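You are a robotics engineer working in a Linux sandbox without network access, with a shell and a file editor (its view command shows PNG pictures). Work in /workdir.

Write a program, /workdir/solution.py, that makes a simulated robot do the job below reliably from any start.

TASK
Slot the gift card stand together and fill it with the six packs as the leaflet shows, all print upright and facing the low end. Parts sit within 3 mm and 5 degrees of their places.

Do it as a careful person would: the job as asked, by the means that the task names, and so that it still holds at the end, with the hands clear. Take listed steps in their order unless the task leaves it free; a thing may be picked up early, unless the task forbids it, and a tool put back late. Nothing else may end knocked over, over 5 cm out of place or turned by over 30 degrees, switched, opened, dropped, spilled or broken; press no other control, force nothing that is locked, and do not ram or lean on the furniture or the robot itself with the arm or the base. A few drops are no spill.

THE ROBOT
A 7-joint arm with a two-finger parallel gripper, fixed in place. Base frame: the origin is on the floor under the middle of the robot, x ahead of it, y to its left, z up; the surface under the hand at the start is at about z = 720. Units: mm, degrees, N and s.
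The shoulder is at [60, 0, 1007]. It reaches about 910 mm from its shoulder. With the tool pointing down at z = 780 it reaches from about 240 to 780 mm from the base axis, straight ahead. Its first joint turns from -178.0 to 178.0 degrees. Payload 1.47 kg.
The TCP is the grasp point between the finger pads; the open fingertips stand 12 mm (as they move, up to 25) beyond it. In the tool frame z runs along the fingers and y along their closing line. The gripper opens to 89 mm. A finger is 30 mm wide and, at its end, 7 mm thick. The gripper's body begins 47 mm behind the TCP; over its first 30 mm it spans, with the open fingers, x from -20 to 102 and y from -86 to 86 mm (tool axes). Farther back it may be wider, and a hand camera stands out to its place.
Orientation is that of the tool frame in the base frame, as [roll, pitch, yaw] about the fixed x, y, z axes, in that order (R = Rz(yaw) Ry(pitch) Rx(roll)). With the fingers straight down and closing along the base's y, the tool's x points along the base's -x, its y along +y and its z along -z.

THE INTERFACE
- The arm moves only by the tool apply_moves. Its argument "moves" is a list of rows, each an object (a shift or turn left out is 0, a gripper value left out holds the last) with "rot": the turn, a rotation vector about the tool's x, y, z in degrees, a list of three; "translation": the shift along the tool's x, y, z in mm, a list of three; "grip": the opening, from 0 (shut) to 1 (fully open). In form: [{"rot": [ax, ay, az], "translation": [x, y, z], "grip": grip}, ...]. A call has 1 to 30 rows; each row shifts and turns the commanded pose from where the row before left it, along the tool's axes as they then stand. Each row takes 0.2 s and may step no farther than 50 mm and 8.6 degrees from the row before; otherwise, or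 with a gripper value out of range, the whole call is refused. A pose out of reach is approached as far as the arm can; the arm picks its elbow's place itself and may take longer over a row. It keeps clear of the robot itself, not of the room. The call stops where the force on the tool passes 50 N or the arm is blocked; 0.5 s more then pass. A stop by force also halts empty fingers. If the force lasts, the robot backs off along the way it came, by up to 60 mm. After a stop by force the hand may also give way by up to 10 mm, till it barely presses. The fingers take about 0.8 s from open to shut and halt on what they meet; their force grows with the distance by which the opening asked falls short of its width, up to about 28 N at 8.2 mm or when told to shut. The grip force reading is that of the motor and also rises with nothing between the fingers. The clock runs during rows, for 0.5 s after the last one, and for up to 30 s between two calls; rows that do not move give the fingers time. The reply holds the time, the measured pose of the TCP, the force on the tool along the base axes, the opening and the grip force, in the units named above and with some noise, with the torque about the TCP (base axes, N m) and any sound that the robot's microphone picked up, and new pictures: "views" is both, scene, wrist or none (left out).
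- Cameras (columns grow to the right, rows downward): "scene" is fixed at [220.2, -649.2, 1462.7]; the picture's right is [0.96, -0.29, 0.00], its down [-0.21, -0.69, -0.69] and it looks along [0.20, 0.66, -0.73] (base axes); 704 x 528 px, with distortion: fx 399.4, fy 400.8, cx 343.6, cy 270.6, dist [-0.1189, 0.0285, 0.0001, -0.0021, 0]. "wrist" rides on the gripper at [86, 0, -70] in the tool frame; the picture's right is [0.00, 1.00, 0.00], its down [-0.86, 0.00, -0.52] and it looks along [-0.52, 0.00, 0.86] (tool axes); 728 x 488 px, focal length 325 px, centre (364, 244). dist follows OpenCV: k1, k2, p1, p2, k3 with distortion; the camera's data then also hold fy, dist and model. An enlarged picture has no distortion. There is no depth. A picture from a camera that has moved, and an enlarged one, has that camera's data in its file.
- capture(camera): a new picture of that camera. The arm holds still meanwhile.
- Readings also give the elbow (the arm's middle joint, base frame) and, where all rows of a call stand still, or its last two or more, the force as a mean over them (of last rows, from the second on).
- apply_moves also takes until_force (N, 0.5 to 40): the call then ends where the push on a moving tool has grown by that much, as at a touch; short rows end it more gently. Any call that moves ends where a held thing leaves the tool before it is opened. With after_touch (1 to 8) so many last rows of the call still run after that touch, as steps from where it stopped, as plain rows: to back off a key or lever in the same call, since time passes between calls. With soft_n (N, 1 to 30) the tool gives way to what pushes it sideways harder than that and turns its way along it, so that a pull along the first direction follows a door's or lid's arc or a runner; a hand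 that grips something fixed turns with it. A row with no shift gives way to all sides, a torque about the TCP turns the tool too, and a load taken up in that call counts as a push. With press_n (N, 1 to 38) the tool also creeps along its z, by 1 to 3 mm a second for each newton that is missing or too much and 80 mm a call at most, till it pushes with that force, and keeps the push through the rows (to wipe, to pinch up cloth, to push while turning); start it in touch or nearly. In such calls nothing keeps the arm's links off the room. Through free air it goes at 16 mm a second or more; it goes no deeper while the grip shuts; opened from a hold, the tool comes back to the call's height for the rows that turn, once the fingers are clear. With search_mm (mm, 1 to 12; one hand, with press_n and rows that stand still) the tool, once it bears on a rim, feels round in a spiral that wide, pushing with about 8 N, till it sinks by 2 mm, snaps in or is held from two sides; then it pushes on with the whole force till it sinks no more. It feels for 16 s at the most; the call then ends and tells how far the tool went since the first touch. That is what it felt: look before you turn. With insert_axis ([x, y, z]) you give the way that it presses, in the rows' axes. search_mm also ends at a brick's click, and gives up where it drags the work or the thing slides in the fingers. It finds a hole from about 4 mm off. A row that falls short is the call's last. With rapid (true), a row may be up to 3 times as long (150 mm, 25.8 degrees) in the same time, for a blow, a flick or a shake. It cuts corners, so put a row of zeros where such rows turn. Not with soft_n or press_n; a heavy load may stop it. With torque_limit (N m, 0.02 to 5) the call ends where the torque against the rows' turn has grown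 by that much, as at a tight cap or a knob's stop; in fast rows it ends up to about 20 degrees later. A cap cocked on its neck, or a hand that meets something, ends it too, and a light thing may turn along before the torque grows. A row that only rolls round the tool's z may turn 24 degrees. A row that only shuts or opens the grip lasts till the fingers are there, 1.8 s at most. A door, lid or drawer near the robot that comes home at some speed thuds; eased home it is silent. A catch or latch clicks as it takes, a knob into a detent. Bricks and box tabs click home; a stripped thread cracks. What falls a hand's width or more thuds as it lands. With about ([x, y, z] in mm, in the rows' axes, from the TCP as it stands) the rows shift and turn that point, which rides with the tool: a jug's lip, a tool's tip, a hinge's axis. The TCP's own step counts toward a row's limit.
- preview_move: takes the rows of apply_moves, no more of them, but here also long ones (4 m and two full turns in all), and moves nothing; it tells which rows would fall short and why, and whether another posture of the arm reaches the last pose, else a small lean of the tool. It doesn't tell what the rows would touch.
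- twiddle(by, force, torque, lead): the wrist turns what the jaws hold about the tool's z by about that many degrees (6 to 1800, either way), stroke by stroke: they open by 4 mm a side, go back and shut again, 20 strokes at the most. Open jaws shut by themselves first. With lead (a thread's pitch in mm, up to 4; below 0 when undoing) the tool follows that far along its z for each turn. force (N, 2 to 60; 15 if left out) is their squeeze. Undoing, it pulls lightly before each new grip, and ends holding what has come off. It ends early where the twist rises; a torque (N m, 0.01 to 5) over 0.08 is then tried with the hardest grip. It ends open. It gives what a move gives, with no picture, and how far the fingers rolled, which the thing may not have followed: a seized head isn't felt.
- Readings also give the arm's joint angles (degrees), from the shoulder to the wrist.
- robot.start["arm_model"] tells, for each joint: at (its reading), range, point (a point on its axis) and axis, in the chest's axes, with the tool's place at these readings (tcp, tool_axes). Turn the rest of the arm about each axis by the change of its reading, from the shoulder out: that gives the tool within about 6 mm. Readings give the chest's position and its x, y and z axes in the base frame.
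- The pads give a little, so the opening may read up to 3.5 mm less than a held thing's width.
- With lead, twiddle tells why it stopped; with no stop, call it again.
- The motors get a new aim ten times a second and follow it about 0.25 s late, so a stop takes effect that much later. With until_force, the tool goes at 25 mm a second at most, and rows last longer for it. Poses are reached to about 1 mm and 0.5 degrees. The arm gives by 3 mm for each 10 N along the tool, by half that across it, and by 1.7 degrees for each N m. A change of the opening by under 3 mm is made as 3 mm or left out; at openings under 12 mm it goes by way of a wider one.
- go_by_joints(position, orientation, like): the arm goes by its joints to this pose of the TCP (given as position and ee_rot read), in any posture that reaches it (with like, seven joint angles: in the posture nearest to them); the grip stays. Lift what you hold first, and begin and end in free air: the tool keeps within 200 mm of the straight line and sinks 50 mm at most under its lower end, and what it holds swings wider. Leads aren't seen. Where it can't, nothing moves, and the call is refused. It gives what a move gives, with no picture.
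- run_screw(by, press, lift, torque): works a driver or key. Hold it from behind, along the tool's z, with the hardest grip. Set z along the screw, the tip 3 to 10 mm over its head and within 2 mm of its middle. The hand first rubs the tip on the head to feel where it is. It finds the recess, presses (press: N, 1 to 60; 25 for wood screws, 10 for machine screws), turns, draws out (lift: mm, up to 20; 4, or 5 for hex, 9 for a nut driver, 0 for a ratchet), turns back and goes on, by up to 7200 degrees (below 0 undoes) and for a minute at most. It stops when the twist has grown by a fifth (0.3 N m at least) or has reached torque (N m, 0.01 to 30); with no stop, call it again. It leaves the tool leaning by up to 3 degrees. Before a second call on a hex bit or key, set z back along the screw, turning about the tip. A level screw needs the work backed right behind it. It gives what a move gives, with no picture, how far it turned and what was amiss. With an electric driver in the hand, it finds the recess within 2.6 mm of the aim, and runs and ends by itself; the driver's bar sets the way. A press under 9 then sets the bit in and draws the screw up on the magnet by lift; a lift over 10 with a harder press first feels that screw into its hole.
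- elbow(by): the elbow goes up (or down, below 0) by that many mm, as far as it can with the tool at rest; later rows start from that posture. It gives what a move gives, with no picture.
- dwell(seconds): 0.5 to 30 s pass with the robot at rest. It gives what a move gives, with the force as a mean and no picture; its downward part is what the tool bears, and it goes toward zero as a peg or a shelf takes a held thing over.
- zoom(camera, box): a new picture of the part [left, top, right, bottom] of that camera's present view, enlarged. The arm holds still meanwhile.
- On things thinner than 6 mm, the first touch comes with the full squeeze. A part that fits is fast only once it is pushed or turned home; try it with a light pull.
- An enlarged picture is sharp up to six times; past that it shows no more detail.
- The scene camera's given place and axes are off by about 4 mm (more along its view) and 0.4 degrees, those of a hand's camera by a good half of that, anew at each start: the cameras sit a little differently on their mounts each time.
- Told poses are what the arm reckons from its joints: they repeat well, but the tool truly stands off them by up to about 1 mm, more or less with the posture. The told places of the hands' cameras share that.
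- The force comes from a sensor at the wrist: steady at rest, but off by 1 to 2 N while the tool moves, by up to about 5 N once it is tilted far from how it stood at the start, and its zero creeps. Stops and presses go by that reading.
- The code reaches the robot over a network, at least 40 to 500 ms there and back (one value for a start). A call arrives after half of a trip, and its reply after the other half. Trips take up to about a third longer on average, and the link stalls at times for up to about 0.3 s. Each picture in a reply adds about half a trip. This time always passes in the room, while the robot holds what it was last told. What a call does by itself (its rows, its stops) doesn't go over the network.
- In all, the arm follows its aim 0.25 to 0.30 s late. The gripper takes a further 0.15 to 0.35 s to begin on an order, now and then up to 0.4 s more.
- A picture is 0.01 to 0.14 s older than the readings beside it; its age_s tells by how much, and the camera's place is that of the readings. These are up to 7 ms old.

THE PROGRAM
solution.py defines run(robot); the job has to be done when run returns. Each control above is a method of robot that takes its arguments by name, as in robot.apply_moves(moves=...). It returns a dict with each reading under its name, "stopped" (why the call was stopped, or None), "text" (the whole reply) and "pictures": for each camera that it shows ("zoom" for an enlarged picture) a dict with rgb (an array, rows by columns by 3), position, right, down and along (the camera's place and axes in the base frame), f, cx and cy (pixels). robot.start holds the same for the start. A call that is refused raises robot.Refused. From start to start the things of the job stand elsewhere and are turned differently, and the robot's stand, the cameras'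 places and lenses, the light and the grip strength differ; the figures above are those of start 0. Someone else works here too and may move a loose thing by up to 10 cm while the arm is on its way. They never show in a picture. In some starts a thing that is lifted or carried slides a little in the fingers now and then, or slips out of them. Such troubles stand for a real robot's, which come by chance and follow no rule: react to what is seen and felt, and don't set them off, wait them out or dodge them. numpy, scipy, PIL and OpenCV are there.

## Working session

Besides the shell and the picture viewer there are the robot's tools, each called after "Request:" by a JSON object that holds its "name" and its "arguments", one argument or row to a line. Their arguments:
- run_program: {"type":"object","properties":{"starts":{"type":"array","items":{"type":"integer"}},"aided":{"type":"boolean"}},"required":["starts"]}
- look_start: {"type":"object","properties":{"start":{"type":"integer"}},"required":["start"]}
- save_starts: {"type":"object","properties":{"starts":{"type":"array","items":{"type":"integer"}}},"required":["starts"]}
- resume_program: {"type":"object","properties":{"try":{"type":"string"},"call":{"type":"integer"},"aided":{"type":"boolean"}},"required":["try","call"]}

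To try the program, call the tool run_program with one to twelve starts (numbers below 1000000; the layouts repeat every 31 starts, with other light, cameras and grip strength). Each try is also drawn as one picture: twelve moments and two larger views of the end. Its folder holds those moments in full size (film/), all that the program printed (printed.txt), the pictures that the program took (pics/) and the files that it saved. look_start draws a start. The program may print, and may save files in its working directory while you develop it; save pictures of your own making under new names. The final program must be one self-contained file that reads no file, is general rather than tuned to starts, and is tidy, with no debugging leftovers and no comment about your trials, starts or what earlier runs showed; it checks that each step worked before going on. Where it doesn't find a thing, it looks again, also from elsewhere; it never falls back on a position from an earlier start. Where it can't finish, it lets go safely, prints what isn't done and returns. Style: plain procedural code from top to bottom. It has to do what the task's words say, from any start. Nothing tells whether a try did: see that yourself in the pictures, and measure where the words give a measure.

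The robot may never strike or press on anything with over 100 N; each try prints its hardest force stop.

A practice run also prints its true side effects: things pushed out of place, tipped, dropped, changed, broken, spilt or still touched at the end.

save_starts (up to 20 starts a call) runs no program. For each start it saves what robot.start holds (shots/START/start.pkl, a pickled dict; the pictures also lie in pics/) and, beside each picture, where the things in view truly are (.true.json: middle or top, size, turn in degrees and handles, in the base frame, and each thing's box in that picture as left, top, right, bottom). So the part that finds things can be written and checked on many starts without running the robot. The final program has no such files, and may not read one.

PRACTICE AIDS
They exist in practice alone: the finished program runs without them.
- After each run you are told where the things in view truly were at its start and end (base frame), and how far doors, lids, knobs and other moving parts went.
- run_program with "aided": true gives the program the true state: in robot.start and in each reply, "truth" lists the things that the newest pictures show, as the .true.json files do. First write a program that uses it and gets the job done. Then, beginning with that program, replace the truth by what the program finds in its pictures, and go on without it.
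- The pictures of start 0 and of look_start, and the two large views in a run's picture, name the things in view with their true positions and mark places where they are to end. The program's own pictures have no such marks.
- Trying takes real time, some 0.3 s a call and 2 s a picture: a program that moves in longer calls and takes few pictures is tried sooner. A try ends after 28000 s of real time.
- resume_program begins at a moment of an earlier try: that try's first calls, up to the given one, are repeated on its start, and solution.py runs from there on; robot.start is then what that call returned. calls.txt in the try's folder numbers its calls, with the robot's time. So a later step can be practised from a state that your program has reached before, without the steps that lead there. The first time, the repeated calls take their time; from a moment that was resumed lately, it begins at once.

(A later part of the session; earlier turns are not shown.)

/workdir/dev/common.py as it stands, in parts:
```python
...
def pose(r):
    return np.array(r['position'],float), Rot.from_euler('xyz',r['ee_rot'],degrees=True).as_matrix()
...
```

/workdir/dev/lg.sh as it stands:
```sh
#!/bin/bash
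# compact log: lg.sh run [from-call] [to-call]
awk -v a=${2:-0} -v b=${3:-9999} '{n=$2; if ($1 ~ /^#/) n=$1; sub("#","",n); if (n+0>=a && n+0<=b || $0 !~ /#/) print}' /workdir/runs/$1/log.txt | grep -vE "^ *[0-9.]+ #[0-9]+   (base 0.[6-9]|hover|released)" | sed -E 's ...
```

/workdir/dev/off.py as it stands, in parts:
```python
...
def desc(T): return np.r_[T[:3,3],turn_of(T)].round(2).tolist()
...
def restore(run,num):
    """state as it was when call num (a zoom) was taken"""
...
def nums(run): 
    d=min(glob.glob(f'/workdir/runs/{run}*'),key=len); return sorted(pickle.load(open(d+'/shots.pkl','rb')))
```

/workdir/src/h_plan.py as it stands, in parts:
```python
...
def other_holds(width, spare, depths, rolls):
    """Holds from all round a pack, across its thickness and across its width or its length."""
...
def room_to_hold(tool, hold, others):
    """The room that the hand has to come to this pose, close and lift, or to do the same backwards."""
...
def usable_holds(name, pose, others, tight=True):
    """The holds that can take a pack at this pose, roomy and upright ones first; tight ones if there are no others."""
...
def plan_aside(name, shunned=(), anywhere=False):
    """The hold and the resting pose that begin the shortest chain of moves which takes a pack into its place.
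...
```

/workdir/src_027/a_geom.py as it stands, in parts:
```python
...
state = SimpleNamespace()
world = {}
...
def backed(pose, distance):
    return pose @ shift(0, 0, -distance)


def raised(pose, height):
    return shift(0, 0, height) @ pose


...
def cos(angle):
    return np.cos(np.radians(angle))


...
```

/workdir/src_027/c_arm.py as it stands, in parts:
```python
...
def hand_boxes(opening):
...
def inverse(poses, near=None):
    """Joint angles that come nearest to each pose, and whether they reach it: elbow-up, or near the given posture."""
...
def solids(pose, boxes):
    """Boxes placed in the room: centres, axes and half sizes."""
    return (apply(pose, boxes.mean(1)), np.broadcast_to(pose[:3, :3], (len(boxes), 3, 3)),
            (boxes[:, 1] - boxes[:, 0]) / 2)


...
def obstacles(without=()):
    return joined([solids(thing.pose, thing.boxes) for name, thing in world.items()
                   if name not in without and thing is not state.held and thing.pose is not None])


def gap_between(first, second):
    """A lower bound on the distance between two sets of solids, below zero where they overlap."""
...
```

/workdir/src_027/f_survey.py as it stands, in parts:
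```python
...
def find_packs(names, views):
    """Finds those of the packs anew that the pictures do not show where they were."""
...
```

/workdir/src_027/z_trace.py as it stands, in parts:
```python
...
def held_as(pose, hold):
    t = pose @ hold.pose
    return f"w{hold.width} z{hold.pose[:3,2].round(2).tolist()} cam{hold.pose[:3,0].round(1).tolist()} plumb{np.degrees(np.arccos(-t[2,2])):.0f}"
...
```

Request:
{"name": "run_program", "arguments": {
  "starts": [82,94,95,97,100,101,102,103,104,105,106,107],
  "aided": true
}}

```text
start 82: the program ran to its end; ended at 983 s after 486 calls; force stops 0; side effects: none; picture: runs/029_start82/film.png
truly, at the start (base frame, mm): stepped side panel middle [470.0, -305.0, 789.0], turned -90.0 degrees; stepped side panel middle [470.0, -351.0, 789.0], turned -90.0 degrees; low front panel middle [470.0, -397.0, 747.0], turned -180.0 degrees; divider panel middle [470.0, -443.0, 761.0], turned -180.0 degrees; divider panel middle [470.0, -489.0, 761.0], turned -180.0 degrees; tall header panel middle [470.0, -535.0, 805.0], turned -180.0 degrees; gift card pack middle [642.0, 27.0, 771.0], turned -158.0 degrees; gift card pack middle [704.0, 141.0, 729.0], turned -26.0 degrees; gift card pack middle [387.0, 48.0, 771.0], turned -174.0 degrees; gift card pack middle [624.0, -93.0, 771.0], turned 95.0 degrees; gift card pack middle [388.0, -87.0, 771.0], turned -112.0 degrees; gift card pack middle [647.0, 183.0, 771.0], turned -27.0 degrees; stepped stand base middle [510.0, -175.0, 771.0], turned -90.0 degrees; card stand kit board middle [510.0, -175.0, 732.0], turned -90.0 degrees
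truly, at the end (base frame, mm): stepped side panel middle [510.0, -101.0, 797.0], turned -90.0 degrees; stepped side panel middle [510.0, -249.0, 797.0], turned -90.0 degrees; low front panel middle [471.0, -175.0, 763.0], turned -90.0 degrees; divider panel middle [497.0, -175.0, 777.0], turned 90.0 degrees; divider panel middle [523.0, -176.0, 805.0], turned 90.0 degrees; tall header panel middle [549.0, -175.0, 877.0], turned -90.0 degrees; gift card pack middle [484.0, -135.0, 787.0], turned -90.0 degrees; gift card pack middle [484.0, -215.0, 787.0], turned -90.0 degrees; gift card pack middle [509.0, -135.0, 815.0], turned -89.0 degrees; gift card pack middle [510.0, -215.0, 815.0], turned -90.0 degrees; gift card pack middle [536.0, -134.0, 843.0], turned -90.0 degrees; gift card pack middle [534.0, -216.0, 843.0], turned -91.0 degrees; stepped stand base middle [510.0, -175.0, 771.0], turned -90.0 degrees; card stand kit board middle [510.0, -175.0, 732.0], turned -90.0 degrees
The stand is built and filled.
real 963 {'apply_moves': 521, 'go_by_joints': 129, 'zoom': 115}

start 94: the program ran to its end; ended at 640 s after 362 calls; force stops 0; side effects: none; picture: runs/029_start94/film.png
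truly, at the start (base frame, mm): stepped side panel middle [513.0, 293.0, 789.0], turned -45.0 degrees; stepped side panel middle [545.0, 261.0, 789.0], turned -45.0 degrees; low front panel middle [578.0, 228.0, 747.0], turned -135.0 degrees; divider panel middle [610.0, 196.0, 761.0], turned -135.0 degrees; divider panel middle [643.0, 163.0, 761.0], turned -135.0 degrees; tall header panel middle [675.0, 131.0, 805.0], turned -135.0 degrees; gift card pack middle [440.0, 554.0, 771.0], turned -33.0 degrees; gift card pack middle [144.0, 715.0, 729.0], turned -92.0 degrees; gift card pack middle [262.0, 492.0, 771.0], turned 110.0 degrees; gift card pack middle [365.0, 522.0, 771.0], turned 38.0 degrees; gift card pack middle [149.0, 541.0, 771.0], turned 122.0 degrees; gift card pack middle [291.0, 660.0, 771.0], turned -106.0 degrees; stepped stand base middle [449.0, 414.0, 771.0], turned -45.0 degrees; card stand kit board middle [449.0, 414.0, 732.0], turned -45.0 degrees
truly, at the end (base frame, mm): stepped side panel middle [395.0, 466.0, 797.0], turned -45.0 degrees; stepped side panel middle [500.0, 361.0, 797.0], turned -45.0 degrees; low front panel middle [420.0, 386.0, 763.0], turned -45.0 degrees; divider panel middle [439.0, 405.0, 777.0], turned -45.0 degrees; divider panel middle [458.0, 423.0, 805.0], turned -45.0 degrees; tall header panel middle [475.0, 441.0, 877.0], turned -45.0 degrees; gift card pack middle [440.0, 554.0, 771.0], turned -33.0 degrees; gift card pack middle [661.0, 369.0, 738.0], turned -15.0 degrees; gift card pack middle [262.0, 492.0, 771.0], turned 110.0 degrees; gift card pack middle [365.0, 522.0, 771.0], turned 38.0 degrees; gift card pack middle [439.0, 460.0, 843.0], turned -45.0 degrees; gift card pack middle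 [293.0, 702.0, 766.0], turned -135.0 degrees; stepped stand base middle [449.0, 413.0, 771.0], turned -45.0 degrees; card stand kit board middle [449.0, 414.0, 732.0], turned -45.0 degrees
Not in place: teal, orange, green, red, blue
real 751 {'apply_moves': 380, 'go_by_joints': 104, 'zoom': 69}

start 95: the program ran to its end; ended at 903 s after 478 calls; force stops 0; side effects: none; picture: runs/029_start95/film.png
truly, at the start (base frame, mm): stepped side panel middle [513.0, 223.0, 789.0], turned -45.0 degrees; stepped side panel middle [545.0, 190.0, 789.0], turned -45.0 degrees; low front panel middle [578.0, 158.0, 747.0], turned -135.0 degrees; divider panel middle [610.0, 125.0, 761.0], turned -135.0 degrees; divider panel middle [643.0, 92.0, 761.0], turned -135.0 degrees; tall header panel middle [675.0, 60.0, 805.0], turned -135.0 degrees; gift card pack middle [387.0, 539.0, 771.0], turned 47.0 degrees; gift card pack middle [328.0, 672.0, 771.0], turned 147.0 degrees; gift card pack middle [110.0, 488.0, 771.0], turned 0.0 degrees; gift card pack middle [402.0, 661.0, 762.0], turned -41.0 degrees; gift card pack middle [264.0, 371.0, 771.0], turned 60.0 degrees; gift card pack middle [269.0, 573.0, 771.0], turned -21.0 degrees; stepped stand base middle [449.0, 343.0, 771.0], turned -45.0 degrees; card stand kit board middle [449.0, 343.0, 732.0], turned -45.0 degrees
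truly, at the end (base frame, mm): stepped side panel middle [397.0, 395.0, 797.0], turned -45.0 degrees; stepped side panel middle [503.0, 292.0, 797.0], turned -45.0 degrees; low front panel middle [423.0, 315.0, 763.0], turned -44.0 degrees; divider panel middle [441.0, 333.0, 777.0], turned -44.0 degrees; divider panel middle [459.0, 352.0, 805.0], turned -44.0 degrees; tall header panel middle [478.0, 371.0, 877.0], turned -44.0 degrees; gift card pack middle [404.0, 352.0, 787.0], turned -44.0 degrees; gift card pack middle [461.0, 296.0, 787.0], turned -44.0 degrees; gift card pack middle [421.0, 371.0, 815.0], turned -44.0 degrees; gift card pack middle [479.0, 315.0, 815.0], turned -45.0 degrees; gift card pack middle [439.0, 390.0, 843.0], turned -44.0 degrees; gift card pack middle [496.0, 334.0, 843.0], turned -44.0 degrees; stepped stand base middle [450.0, 343.0, 771.0], turned -45.0 degrees; card stand kit board middle [449.0, 343.0, 732.0], turned -45.0 degrees
The stand is built and filled.
real 943 {'apply_moves': 535, 'go_by_joints': 110, 'zoom': 103}

start 97: the program ran to its end; ended at 1280 s after 699 calls; force stops 0; side effects: none; picture: runs/029_start97/film.png
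truly, at the start (base frame, mm): stepped side panel middle [477.0, 258.0, 789.0], turned -45.0 degrees; stepped side panel middle [510.0, 225.0, 789.0], turned -45.0 degrees; low front panel middle [542.0, 193.0, 747.0], turned -135.0 degrees; divider panel middle [575.0, 160.0, 761.0], turned -135.0 degrees; divider panel middle [607.0, 128.0, 761.0], turned -135.0 degrees; tall header panel middle [640.0, 95.0, 805.0], turned -135.0 degrees; gift card pack middle [279.0, 485.0, 771.0], turned 13.0 degrees; gift card pack middle [361.0, 519.0, 771.0], turned -123.0 degrees; gift card pack middle [243.0, 411.0, 771.0], turned 41.0 degrees; gift card pack middle [468.0, 521.0, 771.0], turned 75.0 degrees; gift card pack middle [166.0, 467.0, 771.0], turned 105.0 degrees; gift card pack middle [377.0, 624.0, 771.0], turned 168.0 degrees
truly, at the end (base frame, mm): stepped side panel middle [361.0, 431.0, 797.0], turned -45.0 degrees; stepped side panel middle [465.0, 326.0, 797.0], turned -45.0 degrees; low front panel middle [386.0, 351.0, 763.0], turned -45.0 degrees; divider panel middle [403.0, 370.0, 777.0], turned -45.0 degrees; divider panel middle [422.0, 388.0, 805.0], turned -45.0 degrees; tall header panel middle [441.0, 406.0, 877.0], turned -45.0 degrees; gift card pack middle [367.0, 389.0, 787.0], turned -45.0 degrees; gift card pack middle [423.0, 332.0, 787.0], turned -45.0 degrees; gift card pack middle [385.0, 407.0, 815.0], turned -45.0 degrees; gift card pack middle [442.0, 350.0, 815.0], turned -46.0 degrees; gift card pack middle [405.0, 425.0, 843.0], turned -46.0 degrees; gift card pack middle [460.0, 369.0, 843.0], turned -45.0 degrees; stepped stand base middle [414.0, 379.0, 771.0], turned -45.0 degrees; card stand kit board middle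 [414.0, 378.0, 732.0], turned -45.0 degrees
The stand is built and filled.
real 1354 {'apply_moves': 794, 'go_by_joints': 183, 'zoom': 126}

start 100: the program ran to its end; ended at 861 s after 484 calls; force stops 0; side effects: none; picture: runs/029_start100/film.png
truly, at the start (base frame, mm): stepped side panel middle [470.0, -205.0, 789.0], turned -90.0 degrees; stepped side panel middle [470.0, -251.0, 789.0], turned -90.0 degrees; low front panel middle [470.0, -297.0, 747.0], turned -180.0 degrees; divider panel middle [470.0, -343.0, 761.0], turned -180.0 degrees; divider panel middle [470.0, -389.0, 761.0], turned -180.0 degrees; tall header panel middle [470.0, -435.0, 805.0], turned -180.0 degrees; gift card pack middle [530.0, 212.0, 771.0], turned 116.0 degrees; gift card pack middle [622.0, 83.0, 771.0], turned 98.0 degrees; gift card pack middle [418.0, 250.0, 771.0], turned -177.0 degrees; gift card pack middle [639.0, -15.0, 771.0], turned 11.0 degrees; gift card pack middle [456.0, 71.0, 771.0], turned 41.0 degrees; gift card pack middle [720.0, 211.0, 729.0], turned 59.0 degrees; stepped stand base middle [510.0, -75.0, 771.0], turned -90.0 degrees; card stand kit board middle [510.0, -75.0, 732.0], turned -90.0 degrees
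truly, at the end (base frame, mm): stepped side panel middle [509.0, 0.0, 797.0], turned -90.0 degrees; stepped side panel middle [509.0, -148.0, 797.0], turned -90.0 degrees; low front panel middle [470.0, -74.0, 763.0], turned -90.0 degrees; divider panel middle [496.0, -74.0, 777.0], turned -90.0 degrees; divider panel middle [522.0, -74.0, 805.0], turned -90.0 degrees; tall header panel middle [548.0, -74.0, 877.0], turned -90.0 degrees; gift card pack middle [483.0, -35.0, 787.0], turned -90.0 degrees; gift card pack middle [483.0, -115.0, 787.0], turned -90.0 degrees; gift card pack middle [510.0, -34.0, 815.0], turned -90.0 degrees; gift card pack middle [510.0, -115.0, 815.0], turned -90.0 degrees; gift card pack middle [536.0, -35.0, 843.0], turned -90.0 degrees; gift card pack middle [536.0, -115.0, 843.0], turned -90.0 degrees; stepped stand base middle [510.0, -75.0, 771.0], turned -90.0 degrees; card stand kit board middle [510.0, -75.0, 732.0], turned -90.0 degrees
The stand is built and filled.
real 865 {'apply_moves': 488, 'go_by_joints': 118, 'zoom': 88}

start 101: the program ran to its end; ended at 845 s after 473 calls; force stops 0; side effects: none; picture: runs/029_start101/film.png
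truly, at the start (base frame, mm): stepped side panel middle [470.0, -305.0, 789.0], turned -90.0 degrees; stepped side panel middle [470.0, -351.0, 789.0], turned -90.0 degrees; low front panel middle [470.0, -397.0, 747.0], turned 180.0 degrees; divider panel middle [470.0, -443.0, 761.0], turned 180.0 degrees; divider panel middle [470.0, -489.0, 761.0], turned 180.0 degrees; tall header panel middle [470.0, -535.0, 805.0], turned 180.0 degrees; gift card pack middle [658.0, 155.0, 771.0], turned 71.0 degrees; gift card pack middle [634.0, -195.0, 771.0], turned -128.0 degrees; gift card pack middle [406.0, 111.0, 771.0], turned -47.0 degrees; gift card pack middle [574.0, 116.0, 771.0], turned 100.0 degrees; gift card pack middle [467.0, 27.0, 771.0], turned -111.0 degrees; gift card pack middle [649.0, -6.0, 771.0], turned -101.0 degrees; stepped stand base middle [510.0, -175.0, 771.0], turned -90.0 degrees; card stand kit board middle [510.0, -175.0, 732.0], turned -90.0 degrees
truly, at the end (base frame, mm): stepped side panel middle [511.0, -102.0, 797.0], turned -90.0 degrees; stepped side panel middle [509.0, -250.0, 797.0], turned -90.0 degrees; low front panel middle [471.0, -176.0, 763.0], turned -91.0 degrees; divider panel middle [497.0, -176.0, 777.0], turned -91.0 degrees; divider panel middle [523.0, -176.0, 805.0], turned 89.0 degrees; tall header panel middle [550.0, -176.0, 877.0], turned -91.0 degrees; gift card pack middle [484.0, -135.0, 787.0], turned -90.0 degrees; gift card pack middle [485.0, -216.0, 787.0], turned -90.0 degrees; gift card pack middle [510.0, -135.0, 815.0], turned -90.0 degrees; gift card pack middle [510.0, -214.0, 815.0], turned -91.0 degrees; gift card pack middle [536.0, -136.0, 843.0], turned -90.0 degrees; gift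 card pack middle [535.0, -216.0, 843.0], turned -90.0 degrees; stepped stand base middle [510.0, -175.0, 771.0], turned -90.0 degrees; card stand kit board middle [510.0, -175.0, 732.0], turned -90.0 degrees
The stand is built and filled.
real 849 {'apply_moves': 465, 'go_by_joints': 136, 'zoom': 75}

start 102: the program ran to its end; ended at 1323 s after 664 calls; force stops 0; side effects: none; picture: runs/029_start102/film.png
truly, at the start (base frame, mm): stepped side panel middle [619.0, 187.0, 789.0], turned -45.0 degrees; stepped side panel middle [651.0, 155.0, 789.0], turned -45.0 degrees; low front panel middle [684.0, 122.0, 747.0], turned -135.0 degrees; divider panel middle [716.0, 90.0, 761.0], turned -135.0 degrees; divider panel middle [749.0, 57.0, 761.0], turned -135.0 degrees; tall header panel middle [781.0, 25.0, 805.0], turned -135.0 degrees; gift card pack middle [641.0, 513.0, 729.0], turned 137.0 degrees; gift card pack middle [466.0, 415.0, 771.0], turned 29.0 degrees; gift card pack middle [416.0, 267.0, 771.0], turned 163.0 degrees; gift card pack middle [530.0, 510.0, 771.0], turned 84.0 degrees; gift card pack middle [284.0, 386.0, 771.0], turned 172.0 degrees; gift card pack middle [353.0, 653.0, 762.0], turned 61.0 degrees; stepped stand base middle [555.0, 307.0, 771.0], turned -45.0 degrees; card stand kit board middle [555.0, 307.0, 732.0], turned -45.0 degrees
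truly, at the end (base frame, mm): stepped side panel middle [503.0, 359.0, 797.0], turned -45.0 degrees; stepped side panel middle [608.0, 255.0, 797.0], turned -45.0 degrees; low front panel middle [528.0, 279.0, 763.0], turned -45.0 degrees; divider panel middle [546.0, 298.0, 777.0], turned -45.0 degrees; divider panel middle [565.0, 317.0, 805.0], turned 135.0 degrees; tall header panel middle [583.0, 335.0, 877.0], turned -45.0 degrees; gift card pack middle [509.0, 316.0, 787.0], turned -45.0 degrees; gift card pack middle [565.0, 261.0, 787.0], turned -45.0 degrees; gift card pack middle [527.0, 336.0, 815.0], turned -45.0 degrees; gift card pack middle [584.0, 279.0, 815.0], turned -46.0 degrees; gift card pack middle [545.0, 353.0, 843.0], turned -45.0 degrees; gift card pack middle [602.0, 297.0, 843.0], turned -45.0 degrees; stepped stand base middle [555.0, 307.0, 771.0], turned -45.0 degrees; card stand kit board middle [555.0, 307.0, 732.0], turned -45.0 degrees
truly, parts that move: embossing roller carrier plate slides from 0 (shut) to 250 (open) mm: 0 at the start, 0 to 0 on the way, 0 at the end
The stand is built and filled.
real 1304 {'apply_moves': 706, 'go_by_joints': 176, 'zoom': 192}

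start 103: the program ran to its end; ended at 912 s after 471 calls; force stops 0; side effects: none; picture: runs/029_start103/film.png
truly, at the start (base frame, mm): stepped side panel middle [654.0, 152.0, 789.0], turned -45.0 degrees; stepped side panel middle [687.0, 119.0, 789.0], turned -45.0 degrees; low front panel middle [719.0, 87.0, 747.0], turned -135.0 degrees; divider panel middle [752.0, 54.0, 761.0], turned -135.0 degrees; divider panel middle [784.0, 22.0, 761.0], turned -135.0 degrees; tall header panel middle [817.0, -11.0, 805.0], turned -135.0 degrees; gift card pack middle [492.0, 391.0, 771.0], turned -128.0 degrees; gift card pack middle [615.0, 414.0, 771.0], turned -47.0 degrees; gift card pack middle [337.0, 349.0, 771.0], turned -122.0 degrees; gift card pack middle [420.0, 612.0, 771.0], turned -134.0 degrees; gift card pack middle [399.0, 336.0, 771.0], turned -143.0 degrees; gift card pack middle [542.0, 532.0, 771.0], turned 91.0 degrees
truly, at the end (base frame, mm): stepped side panel middle [537.0, 324.0, 797.0], turned -45.0 degrees; stepped side panel middle [642.0, 220.0, 797.0], turned -45.0 degrees; low front panel middle [562.0, 244.0, 763.0], turned -45.0 degrees; divider panel middle [580.0, 264.0, 777.0], turned 135.0 degrees; divider panel middle [599.0, 281.0, 805.0], turned 135.0 degrees; tall header panel middle [617.0, 300.0, 877.0], turned -45.0 degrees; gift card pack middle [543.0, 282.0, 787.0], turned -45.0 degrees; gift card pack middle [601.0, 224.0, 787.0], turned -45.0 degrees; gift card pack middle [561.0, 300.0, 815.0], turned -45.0 degrees; gift card pack middle [618.0, 243.0, 815.0], turned -45.0 degrees; gift card pack middle [581.0, 318.0, 843.0], turned -45.0 degrees; gift card pack middle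 [636.0, 262.0, 843.0], turned -45.0 degrees; stepped stand base middle [590.0, 272.0, 771.0], turned -45.0 degrees; card stand kit board middle [590.0, 272.0, 732.0], turned -45.0 degrees
truly, parts that move: embossing roller carrier plate slides from 0 (shut) to 250 (open) mm: 0 at the start, 0 to 0 on the way, 0 at the end
The stand is built and filled.
real 914 {'apply_moves': 507, 'go_by_joints': 131, 'zoom': 101}

start 104: the program ran to its end; ended at 962 s after 545 calls; force stops 0; side effects: none; picture: runs/029_start104/film.png
truly, at the start (base frame, mm): stepped side panel middle [470.0, -205.0, 789.0], turned -90.0 degrees; stepped side panel middle [470.0, -251.0, 789.0], turned -90.0 degrees; low front panel middle [470.0, -297.0, 747.0], turned -180.0 degrees; divider panel middle [470.0, -343.0, 761.0], turned -180.0 degrees; divider panel middle [470.0, -389.0, 761.0], turned -180.0 degrees; tall header panel middle [470.0, -435.0, 805.0], turned -180.0 degrees; gift card pack middle [718.0, 114.0, 762.0], turned -129.0 degrees; gift card pack middle [698.0, -23.0, 734.0], turned -37.0 degrees; gift card pack middle [413.0, 70.0, 771.0], turned 125.0 degrees; gift card pack middle [717.0, 310.0, 762.0], turned -118.0 degrees; gift card pack middle [437.0, 349.0, 729.0], turned -138.0 degrees; gift card pack middle [540.0, 88.0, 771.0], turned -70.0 degrees; stepped stand base middle [510.0, -75.0, 771.0], turned -90.0 degrees; card stand kit board middle [510.0, -75.0, 732.0], turned -90.0 degrees
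truly, at the end (base frame, mm): stepped side panel middle [510.0, -2.0, 797.0], turned -90.0 degrees; stepped side panel middle [510.0, -150.0, 797.0], turned -90.0 degrees; low front panel middle [471.0, -76.0, 763.0], turned -90.0 degrees; divider panel middle [497.0, -76.0, 777.0], turned -90.0 degrees; divider panel middle [523.0, -76.0, 805.0], turned -90.0 degrees; tall header panel middle [549.0, -75.0, 877.0], turned -90.0 degrees; gift card pack middle [484.0, -36.0, 787.0], turned -89.0 degrees; gift card pack middle [483.0, -115.0, 787.0], turned -90.0 degrees; gift card pack middle [509.0, -34.0, 815.0], turned -90.0 degrees; gift card pack middle [510.0, -115.0, 815.0], turned -90.0 degrees; gift card pack middle [537.0, -36.0, 843.0], turned -90.0 degrees; gift card pack middle [536.0, -115.0, 843.0], turned -90.0 degrees; stepped stand base middle [510.0, -75.0, 771.0], turned -90.0 degrees; card stand kit board middle [510.0, -75.0, 732.0], turned -90.0 degrees
truly, parts that move: embossing roller carrier plate slides from 0 (shut) to 250 (open) mm: 0 at the start, 0 to 0 on the way, 0 at the end
The stand is built and filled.
real 997 {'apply_moves': 584, 'go_by_joints': 128, 'zoom': 86}

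start 105: the program ran to its end; ended at 1143 s after 648 calls; force stops 0; side effects: none; picture: runs/029_start105/film.png
truly, at the start (base frame, mm): stepped side panel middle [470.0, -205.0, 789.0], turned -90.0 degrees; stepped side panel middle [470.0, -251.0, 789.0], turned -90.0 degrees; low front panel middle [470.0, -297.0, 747.0], turned -180.0 degrees; divider panel middle [470.0, -343.0, 761.0], turned -180.0 degrees; divider panel middle [470.0, -389.0, 761.0], turned -180.0 degrees; tall header panel middle [470.0, -435.0, 805.0], turned -180.0 degrees; gift card pack middle [589.0, 54.0, 771.0], turned 6.0 degrees; gift card pack middle [715.0, 118.0, 762.0], turned -13.0 degrees; gift card pack middle [407.0, 263.0, 771.0], turned 98.0 degrees; gift card pack middle [482.0, 288.0, 771.0], turned 9.0 degrees; gift card pack middle [395.0, 59.0, 771.0], turned 73.0 degrees; gift card pack middle [635.0, 199.0, 771.0], turned 135.0 degrees; stepped stand base middle [510.0, -75.0, 771.0], turned -90.0 degrees; card stand kit board middle [510.0, -75.0, 732.0], turned -90.0 degrees
truly, at the end (base frame, mm): stepped side panel middle [510.0, -1.0, 797.0], turned -90.0 degrees; stepped side panel middle [510.0, -149.0, 797.0], turned -90.0 degrees; low front panel middle [471.0, -76.0, 763.0], turned -90.0 degrees; divider panel middle [497.0, -75.0, 777.0], turned -90.0 degrees; divider panel middle [523.0, -75.0, 805.0], turned -90.0 degrees; tall header panel middle [549.0, -75.0, 877.0], turned -90.0 degrees; gift card pack middle [483.0, -35.0, 787.0], turned -90.0 degrees; gift card pack middle [484.0, -115.0, 787.0], turned -90.0 degrees; gift card pack middle [509.0, -35.0, 815.0], turned -90.0 degrees; gift card pack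 middle [510.0, -115.0, 815.0], turned -90.0 degrees; gift card pack middle [537.0, -34.0, 843.0], turned -90.0 degrees; gift card pack middle [536.0, -115.0, 843.0], turned -90.0 degrees; stepped stand base middle [510.0, -75.0, 771.0], turned -90.0 degrees; card stand kit board middle [510.0, -75.0, 732.0], turned -90.0 degrees
The stand is built and filled.
real 1069 {'apply_moves': 580, 'go_by_joints': 185, 'zoom': 95}

start 106: the program ran to its end; ended at 768 s after 453 calls; force stops 0; side effects: none; picture: runs/029_start106/film.png
truly, at the start (base frame, mm): stepped side panel middle [470.0, -255.0, 789.0], turned -90.0 degrees; stepped side panel middle [470.0, -301.0, 789.0], turned -90.0 degrees; low front panel middle [470.0, -347.0, 747.0], turned 180.0 degrees; divider panel middle [470.0, -393.0, 761.0], turned 180.0 degrees; divider panel middle [470.0, -439.0, 761.0], turned 180.0 degrees; tall header panel middle [470.0, -485.0, 805.0], turned 180.0 degrees; gift card pack middle [714.0, 85.0, 762.0], turned -107.0 degrees; gift card pack middle [615.0, -145.0, 771.0], turned -137.0 degrees; gift card pack middle [453.0, 24.0, 771.0], turned -2.0 degrees; gift card pack middle [676.0, 258.0, 762.0], turned 123.0 degrees; gift card pack middle [374.0, 176.0, 771.0], turned -177.0 degrees; gift card pack middle [706.0, -20.0, 762.0], turned -95.0 degrees; stepped stand base middle [510.0, -125.0, 771.0], turned -90.0 degrees; card stand kit board middle [510.0, -125.0, 732.0], turned -90.0 degrees
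truly, at the end (base frame, mm): stepped side panel middle [509.0, -51.0, 797.0], turned -90.0 degrees; stepped side panel middle [509.0, -199.0, 797.0], turned -90.0 degrees; low front panel middle [470.0, -126.0, 763.0], turned -90.0 degrees; divider panel middle [496.0, -125.0, 777.0], turned -90.0 degrees; divider panel middle [522.0, -125.0, 805.0], turned -90.0 degrees; tall header panel middle [549.0, -125.0, 877.0], turned -90.0 degrees; gift card pack middle [484.0, -85.0, 787.0], turned -90.0 degrees; gift card pack middle [484.0, -166.0, 787.0], turned -90.0 degrees; gift card pack middle [509.0, -85.0, 815.0], turned -90.0 degrees; gift card pack middle [509.0, -165.0, 815.0], turned -90.0 degrees; gift card pack middle [535.0, -85.0, 843.0], turned -90.0 degrees; gift card pack middle [535.0, -166.0, 843.0], turned -90.0 degrees; stepped stand base middle [510.0, -125.0, 771.0], turned -90.0 degrees; card stand kit board middle [510.0, -125.0, 732.0], turned -90.0 degrees
truly, parts that move: embossing roller carrier plate slides from 0 (shut) to 250 (open) mm: 0 at the start, 0 to 0 on the way, 0 at the end
The stand is built and filled.
real 783 {'apply_moves': 432, 'go_by_joints': 123, 'zoom': 69}

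start 107: the program ran to its end; ended at 784 s after 453 calls; force stops 0; side effects: none; picture: runs/029_start107/film.png
truly, at the start (base frame, mm): stepped side panel middle [583.0, 152.0, 789.0], turned -45.0 degrees; stepped side panel middle [616.0, 119.0, 789.0], turned -45.0 degrees; low front panel middle [648.0, 87.0, 747.0], turned -135.0 degrees; divider panel middle [681.0, 54.0, 761.0], turned -135.0 degrees; divider panel middle [713.0, 22.0, 761.0], turned -135.0 degrees; tall header panel middle [746.0, -11.0, 805.0], turned -135.0 degrees; gift card pack middle [492.0, 568.0, 762.0], turned -166.0 degrees; gift card pack middle [510.0, 463.0, 771.0], turned -72.0 degrees; gift card pack middle [300.0, 297.0, 771.0], turned -1.0 degrees; gift card pack middle [413.0, 448.0, 771.0], turned -144.0 degrees; gift card pack middle [409.0, 196.0, 771.0], turned -152.0 degrees; gift card pack middle [432.0, 649.0, 729.0], turned -35.0 degrees; stepped stand base middle [520.0, 272.0, 771.0], turned -45.0 degrees; card stand kit board middle [520.0, 272.0, 732.0], turned -45.0 degrees
truly, at the end (base frame, mm): stepped side panel middle [467.0, 324.0, 797.0], turned -45.0 degrees; stepped side panel middle [571.0, 220.0, 797.0], turned -45.0 degrees; low front panel middle [492.0, 244.0, 763.0], turned -45.0 degrees; divider panel middle [510.0, 263.0, 777.0], turned -45.0 degrees; divider panel middle [529.0, 282.0, 805.0], turned 135.0 degrees; tall header panel middle [547.0, 300.0, 877.0], turned -45.0 degrees; gift card pack middle [473.0, 282.0, 787.0], turned -45.0 degrees; gift card pack middle [530.0, 225.0, 787.0], turned -45.0 degrees; gift card pack middle [491.0, 301.0, 815.0], turned -45.0 degrees; gift card pack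 middle [548.0, 243.0, 815.0], turned -45.0 degrees; gift card pack middle [510.0, 319.0, 843.0], turned -45.0 degrees; gift card pack middle [565.0, 262.0, 843.0], turned -45.0 degrees; stepped stand base middle [520.0, 272.0, 771.0], turned -45.0 degrees; card stand kit board middle [520.0, 272.0, 732.0], turned -45.0 degrees
The stand is built and filled.
real 843 {'apply_moves': 455, 'go_by_joints': 112, 'zoom': 80}
```

```bash
cd /workdir; cp -r src src_029; W=170 dev/lg.sh 029_start94 | grep -v -E "hold |hover|down |droop|  base|gripped|released|standoff|above|rim" | head -80
```

```text
 6.7 #5 board 0.63
 6.7 #5 base [np.float64(0.52),np.float64(0.72)]
 31.2 #23 mount [1.6 1.8 3] [0.3 -0.31 0.45] 5 0.81
 56.5 #41 kit [0.6,0.62]
 56.5 #41 leaflet 0.64 [-189 278 2] [-2.4 -0.2 7.8]
 56.5 #41 found purple 0.69 [-302.6,-121.8,42.2] [-0.3,0.2,-12.2]
 56.5 #41 found teal 0.80 [-286,63,41.6] [-0.1,-0.1,-61.5]
 56.5 #41 found orange 0.73 [-188.3,-76.9,42.3] [-0.7,-0.1,-22.9]
 56.5 #41 found green 0.76 [-136,17.2,42.2] [0.1,-0.1,83.1]
 56.5 #41 found red 0.62 [-105.2,93.5,40.8] [0.1,0,12.7]
 56.5 #41 found blue 0.82 [-429.3,-1.9,-1.6] [84.7,-36.1,-36.6]
 56.5 #41 print purple [nan nan 1 0.69] 2 True
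 56.5 #41 print teal [1 0.52 0 0] 0 True
 56.5 #41 print orange [0 0 nan nan] 2 False
 56.5 #41 print green [1 0.33 0 0] 0 True
 56.5 #41 print red [0.82 0.15 nan nan] 0 True
 56.5 #41 print blue [nan nan 0 0] 0 False
 56.5 #41 ASIDE blue w58 z[0,-1,0] cam[0,0,1] plumb0 [180,120,9] [87.8,23.5,23.5]
 92.5 #46 print blue [nan nan 0 0] 0 False
 123.5 #59 PART left side w4 z[0,0,-1] cam[-1,0,0] plumb0
 #82 touch r9
 190.0 #83 searched e[-0.3,4,-1.2] r[0,-0.2,-1.1] F[-0.1,-0.1,7.6] T[-0.08,0.01,0.09] w4.0 
 218.7 #102 placed left side 0.62 [0,-0.4,-0.1] [0.4,0,0.3]
 218.7 #102 PART right side w4 z[0,0,-1] cam[-1,0,0] plumb0
 266.5 #132 placed left side 0.56 [0.1,-0.2,0.2] [0,0,0]
 266.5 #132 placed right side 0.62 [-0.2,0.5,-0.1] [-0.1,0,-0.3]
 266.5 #132 PART header w4 z[-0.26,0,-0.97] cam[1,0,-0.3] plumb15
 291.4 #150 placed left side 0.52 [0.2,-0.3,-0.2] [0.1,0,0.1]
 291.4 #150 placed right side 0.53 [-0.4,0.2,0.1] [-0.3,0.1,-0.1]
 323.1 #172 placed left side 0.53 [-0.1,0,0] [0.4,0,0]
 323.1 #172 placed header 0.80 [0.3,0,0] [-0.1,0,0]
 323.1 #172 placed right side 0.66 [-0.3,0.4,0.1] [0.5,-0.1,-0.3]
 323.1 #172 PART back divider w4 z[-0.9,0,-0.44] cam[-0.4,0,0.9] plumb64
 379.4 #206 placed left side 0.64 [-0.2,0.2,-0.1] [0.6,-0.1,-0.2]
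 379.4 #206 placed header 0.81 [2.3,0.5,0.1] [-0.1,-0.1,0]
 379.4 #206 placed right side 0.58 [0.2,0.1,-0.1] [0.4,-0.1,0]
 379.4 #206 placed back divider 0.80 [0.3,0.2,0.3] [0.1,0,0]
 379.4 #206 PART header w4 z[-0.26,0,-0.97] cam[1,0,-0.3] plumb15
 379.4 #206 NUDGE header [-1.98 1.11 -0.1]
 408.6 #223 placed left side 0.56 [-0.2,0.1,-0.1] [-0.6,-0.1,0]
 408.6 #223 placed header 0.80 [-2,-0.1,0.2] [-0.1,0.3,0.1]
 408.6 #223 placed right side 0.65 [-0.2,0.3,-0.1] [-0.5,-0.1,-0.1]
 408.6 #223 PART front divider w4 z[-0.9,0,-0.44] cam[-0.4,0,0.9] plumb64
 466.2 #258 placed left side 0.62 [-0.3,0.1,0] [-0.2,-0.1,-0.1]
 466.2 #258 placed header 0.79 [0.1,0.2,0] [0,0,-0.1]
 466.2 #258 placed right side 0.57 [-0.1,0.1,-0.1] [-0.4,-0.1,0]
 466.2 #258 placed front divider 0.81 [-0.9,0.1,0.1] [0,-0.1,0]
 466.2 #258 PART front w4 z[-0.9,0,-0.44] cam[-0.4,0,0.9] plumb64
 517.9 #293 placed left side 0.64 [-0.1,0,-0.1] [-0.3,-0.1,-0.1]
 517.9 #293 placed header 0.78 [0.2,0.1,0.3] [0,0,-0.1]
 517.9 #293 placed right side 0.59 [-0.2,0,-0.1] [-0.3,-0.1,0]
 517.9 #293 placed front 0.86 [0.2,-0.4,-0.3] [0.1,-0.1,0]
 517.9 #293 PART purple w58 z[0,0.34,-0.94] cam[0,-0.9,-0.3] plumb20
 526.7 #298 print purple [1 0.54 nan nan] 0 True
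 568.3 #319 placed purple 0.81 [1.1,0.1,0] [0.7,0,-0.4]
 568.3 #319 PART teal w58 z[0,0.34,-0.94] cam[0,-0.9,-0.3] plumb20
 575.0 #324 print teal [1 0.28 nan nan] 0 True
 #329 apply_moves: heard: thud | stopped in row 10: the held thing left the tool; the commanded pose is now the measured one
 588.0 #329 NO ROUTE True
 588.0 #329 NO ROUTE True
 588.0 #329 NO ROUTE True
 588.0 #329 NO ROUTE True
 588.0 #329 NO ROUTE True
 588.0 #329 NO ROUTE True
 588.0 #329 NO ROUTE True
 588.0 #329 NO ROUTE True
 588.0 #329 NO ROUTE True
 588.0 #329 NO ROUTE True
 588.0 #329 NO ROUTE True
 588.0 #329 NO ROUTE True
 588.0 #329 NO ROUTE True
 588.0 #329 NO ROUTE True
 588.0 #329 NO ROUTE True
 588.0 #329 NO ROUTE True
 588.0 #329 LOST teal F[0.8,0.1,-0.6] T[-0.02,0.12,0.02] w51.2 STOP
 #331 apply_moves: out of reach,approached as far as the arm can: row 4 (row 4: the arm is stretched; short by 6.0 mm and 0.0 degrees)
 631.6 #361 found teal 0.79 [-313.8,94.4,35.9] [-85.6,37.2,95.8]
 631.6 #361 print teal [0 0 1 0.71] 2 True
 631.6 #361 print orange [1 nan 0 0] 0 True
 631.6 #361 print blue [nan nan 0 0] 0 False
```

View /workdir/runs/029_start94/film.png

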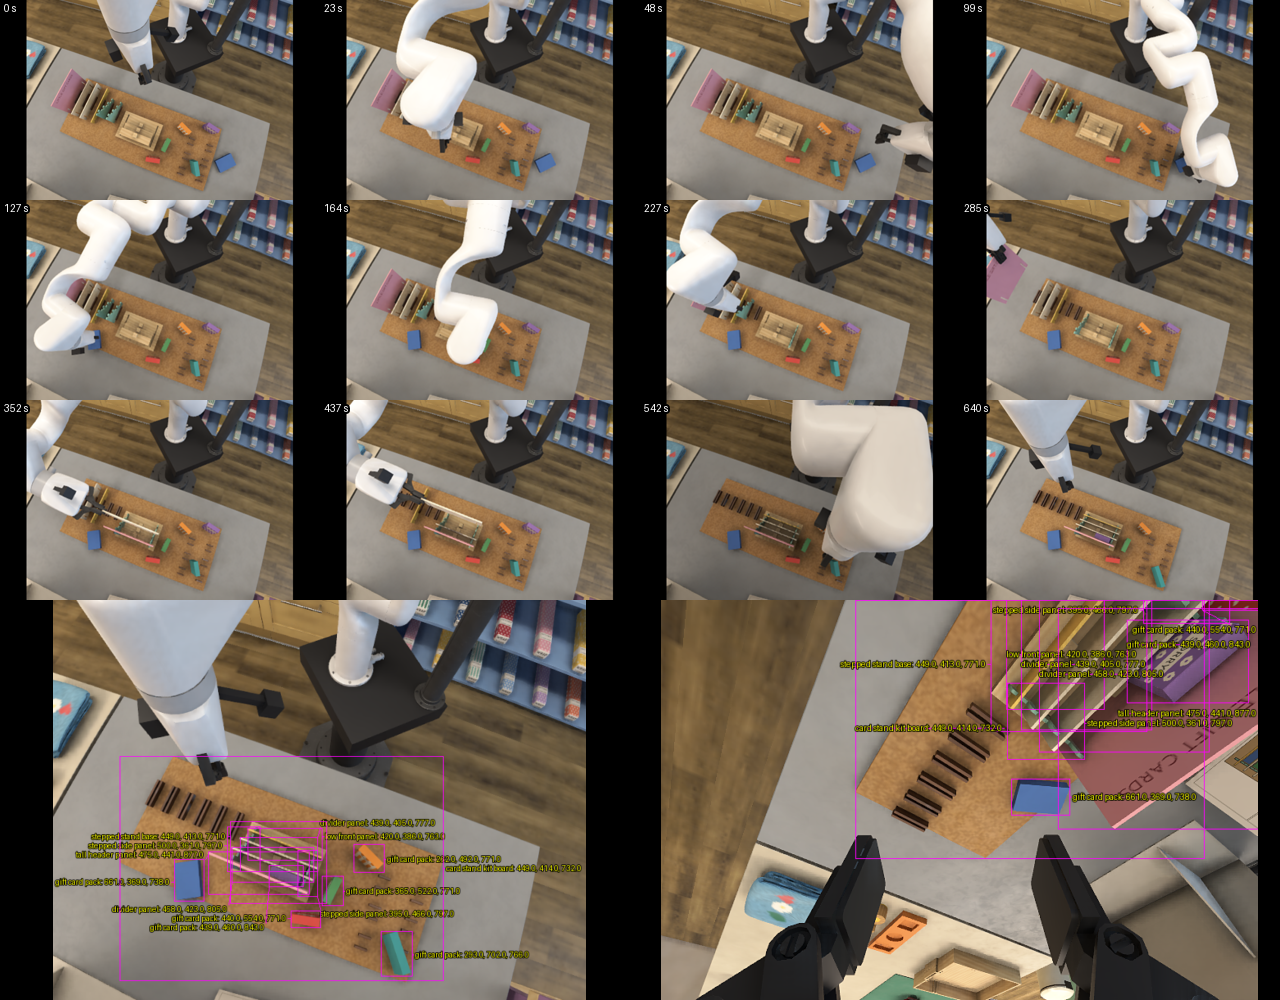

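```bash
cd /workdir; tail -5 runs/029_start94/log.txt; cd dev; cat > q1.py <<'E'
from off import *
run='029_start94'; ks=nums(run); print(ks[-10:])
views=[restore(run,k) for k in ks[-9:]]
state.held=None; state.opening=68
world['teal'].pose=None
find_packs(['teal'],views)
name='teal'; it=world[name]; print(desc(it.pose), len(it.tried))
others=obstacles([name])
t=time.time(); H=usable_holds(name,it.pose,others); print(len(H),time.time()-t)
for h in H: print(held_as(it.pose,h), room_to_hold(it.pose@h.taking,h,others))
t=time.time(); print(plan_aside(name), time.time()-t)
for h in other_holds(58,16,[16],[0]):
    if h.width==18:
        tool=it.pose@h.taking
        if tool[2,2]<-cos(66):
            poses=[backed(tool,55),backed(tool,25),tool,raised(tool,35)]
            j,r=inverse(poses)
            print(held_as(it.pose,h), r, j[2].round(), round(gap_between(solids(tool,hand_boxes(h.opening)),others),1), room_to_hold(tool,h,others))
E
python3 q1.py
```

```text
 631.6 #361 print orange [1 nan 0 0] 0 True
 631.6 #361 print blue [nan nan 0 0] 0 False
 631.6 #361 PART teal None
 631.6 #361 ASIDE teal None None
 631.6 #361 ASIDE teal None None
[324, 336, 339, 342, 346, 349, 352, 355, 358, 361]
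  found teal 0.7945439691216811 [-313.9, 94.4, 35.9] [-85.6, 37.1, 95.8]
print teal [0.   0.   1.   0.71] 2 True
[293.21, 701.65, 765.09, -65.13, -62.95, -86.81] 0
3 0.18976783752441406
w18 z[-1.0, 0.0, -0.0] cam[-0.0, 0.0, 1.0] plumb13 34.32508480643545
w18 z[-0.97, 0.0, 0.26] cam[0.3, 0.0, 1.0] plumb26 29.029128238328866
w18 z[-0.97, 0.0, 0.26] cam[-0.3, 0.0, -1.0] plumb26 0.9
None 0.26543617248535156
w18 z[-0.26, 0.0, -0.97] cam[1.0, 0.0, -0.3] plumb65 [False False False False] [ 76.  73.   0.  36. -11. 115. 177.] -43.6 -43.64532820863039
w18 z[-0.26, 0.0, -0.97] cam[-1.0, 0.0, 0.3] plumb65 [False False False False] [ 76.  73.   0.  36. -11. 115.  -3.] -34.4 -34.44903426354591
w18 z[-0.5, 0.0, -0.87] cam[0.9, 0.0, -0.5] plumb50 [False False False False] [ 76.  71.   0.  36. -10. 106. 178.] -7.9 -7.90072848823587
w18 z[-0.5, 0.0, -0.87] cam[-0.9, 0.0, 0.5] plumb50 [False False False False] [ 76.  71.   0.  36. -10. 106.  -2.] 1.3 -inf
w18 z[-0.71, 0.0, -0.71] cam[0.7, 0.0, -0.7] plumb35 [False False False False] [ 75.  69.   0.  36.  -9.  96. 178.] 31.4 -inf
w18 z[-0.71, 0.0, -0.71] cam[-0.7, 0.0, 0.7] plumb35 [False False False False] [75. 69.  0. 36. -9. 96. -2.] 31.4 -inf
w18 z[-0.87, 0.0, -0.5] cam[0.5, 0.0, -0.9] plumb21 [False False False False] [ 75.  69.   0.  36.  -9.  86. 178.] 34.5 -inf
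w18 z[-0.87, 0.0, -0.5] cam[-0.5, 0.0, 0.9] plumb21 [False False False False] [75. 69.  0. 36. -9. 86. -2.] 34.5 -inf
w18 z[-0.97, 0.0, -0.26] cam[0.3, 0.0, -1.0] plumb9 [False False False False] [ 74.  69.   0.  36.  -8.  76. 177.] 38.1 -inf
w18 z[-0.97, 0.0, -0.26] cam[-0.3, 0.0, 1.0] plumb9 [False False False False] [74. 69.  0. 36. -8. 76. -3.] 38.1 -inf
w18 z[-1.0, 0.0, -0.0] cam[0.0, 0.0, -1.0] plumb13 [False False False False] [ 73.  56.   0.  62.  -8.  50. 178.] 34.3 -inf
w18 z[-1.0, 0.0, -0.0] cam[-0.0, 0.0, 1.0] plumb13 [ True  True  True  True] [73. 56.  0. 62. -8. 50. -2.] 34.3 34.32508480643545
w18 z[-0.97, 0.0, 0.26] cam[-0.3, 0.0, -1.0] plumb26 [ True  True  True  True] [ 72.  46.   0.  89. -10.  19. 179.] 28.5 0.9
w18 z[-0.97, 0.0, 0.26] cam[0.3, 0.0, 1.0] plumb26 [ True  True  True  True] [ 72.  46.   0.  89. -10.  19.  -1.] 29.0 29.029128238328866
w18 z[-0.87, 0.0, 0.5] cam[-0.5, 0.0, -0.9] plumb41 [False False False False] [ 72.  47.   0.  87.  -5.  15. 174.] -0.9 -0.9241905067430167
w18 z[-0.87, 0.0, 0.5] cam[0.5, 0.0, 0.9] plumb41 [False False False False] [72. 47.  0. 87. -5. 15. -6.] 25.8 -inf
w18 z[-0.71, 0.0, 0.71] cam[-0.7, 0.0, -0.7] plumb56 [False False False False] [ 71.  43.   0.  94. 165.  15.   4.] -12.6 -12.639801046332906
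w18 z[-0.71, 0.0, 0.71] cam[0.7, 0.0, 0.7] plumb56 [False False False False] [  71.   43.    0.   94.  165.   15. -176.] 8.0 -inf
```

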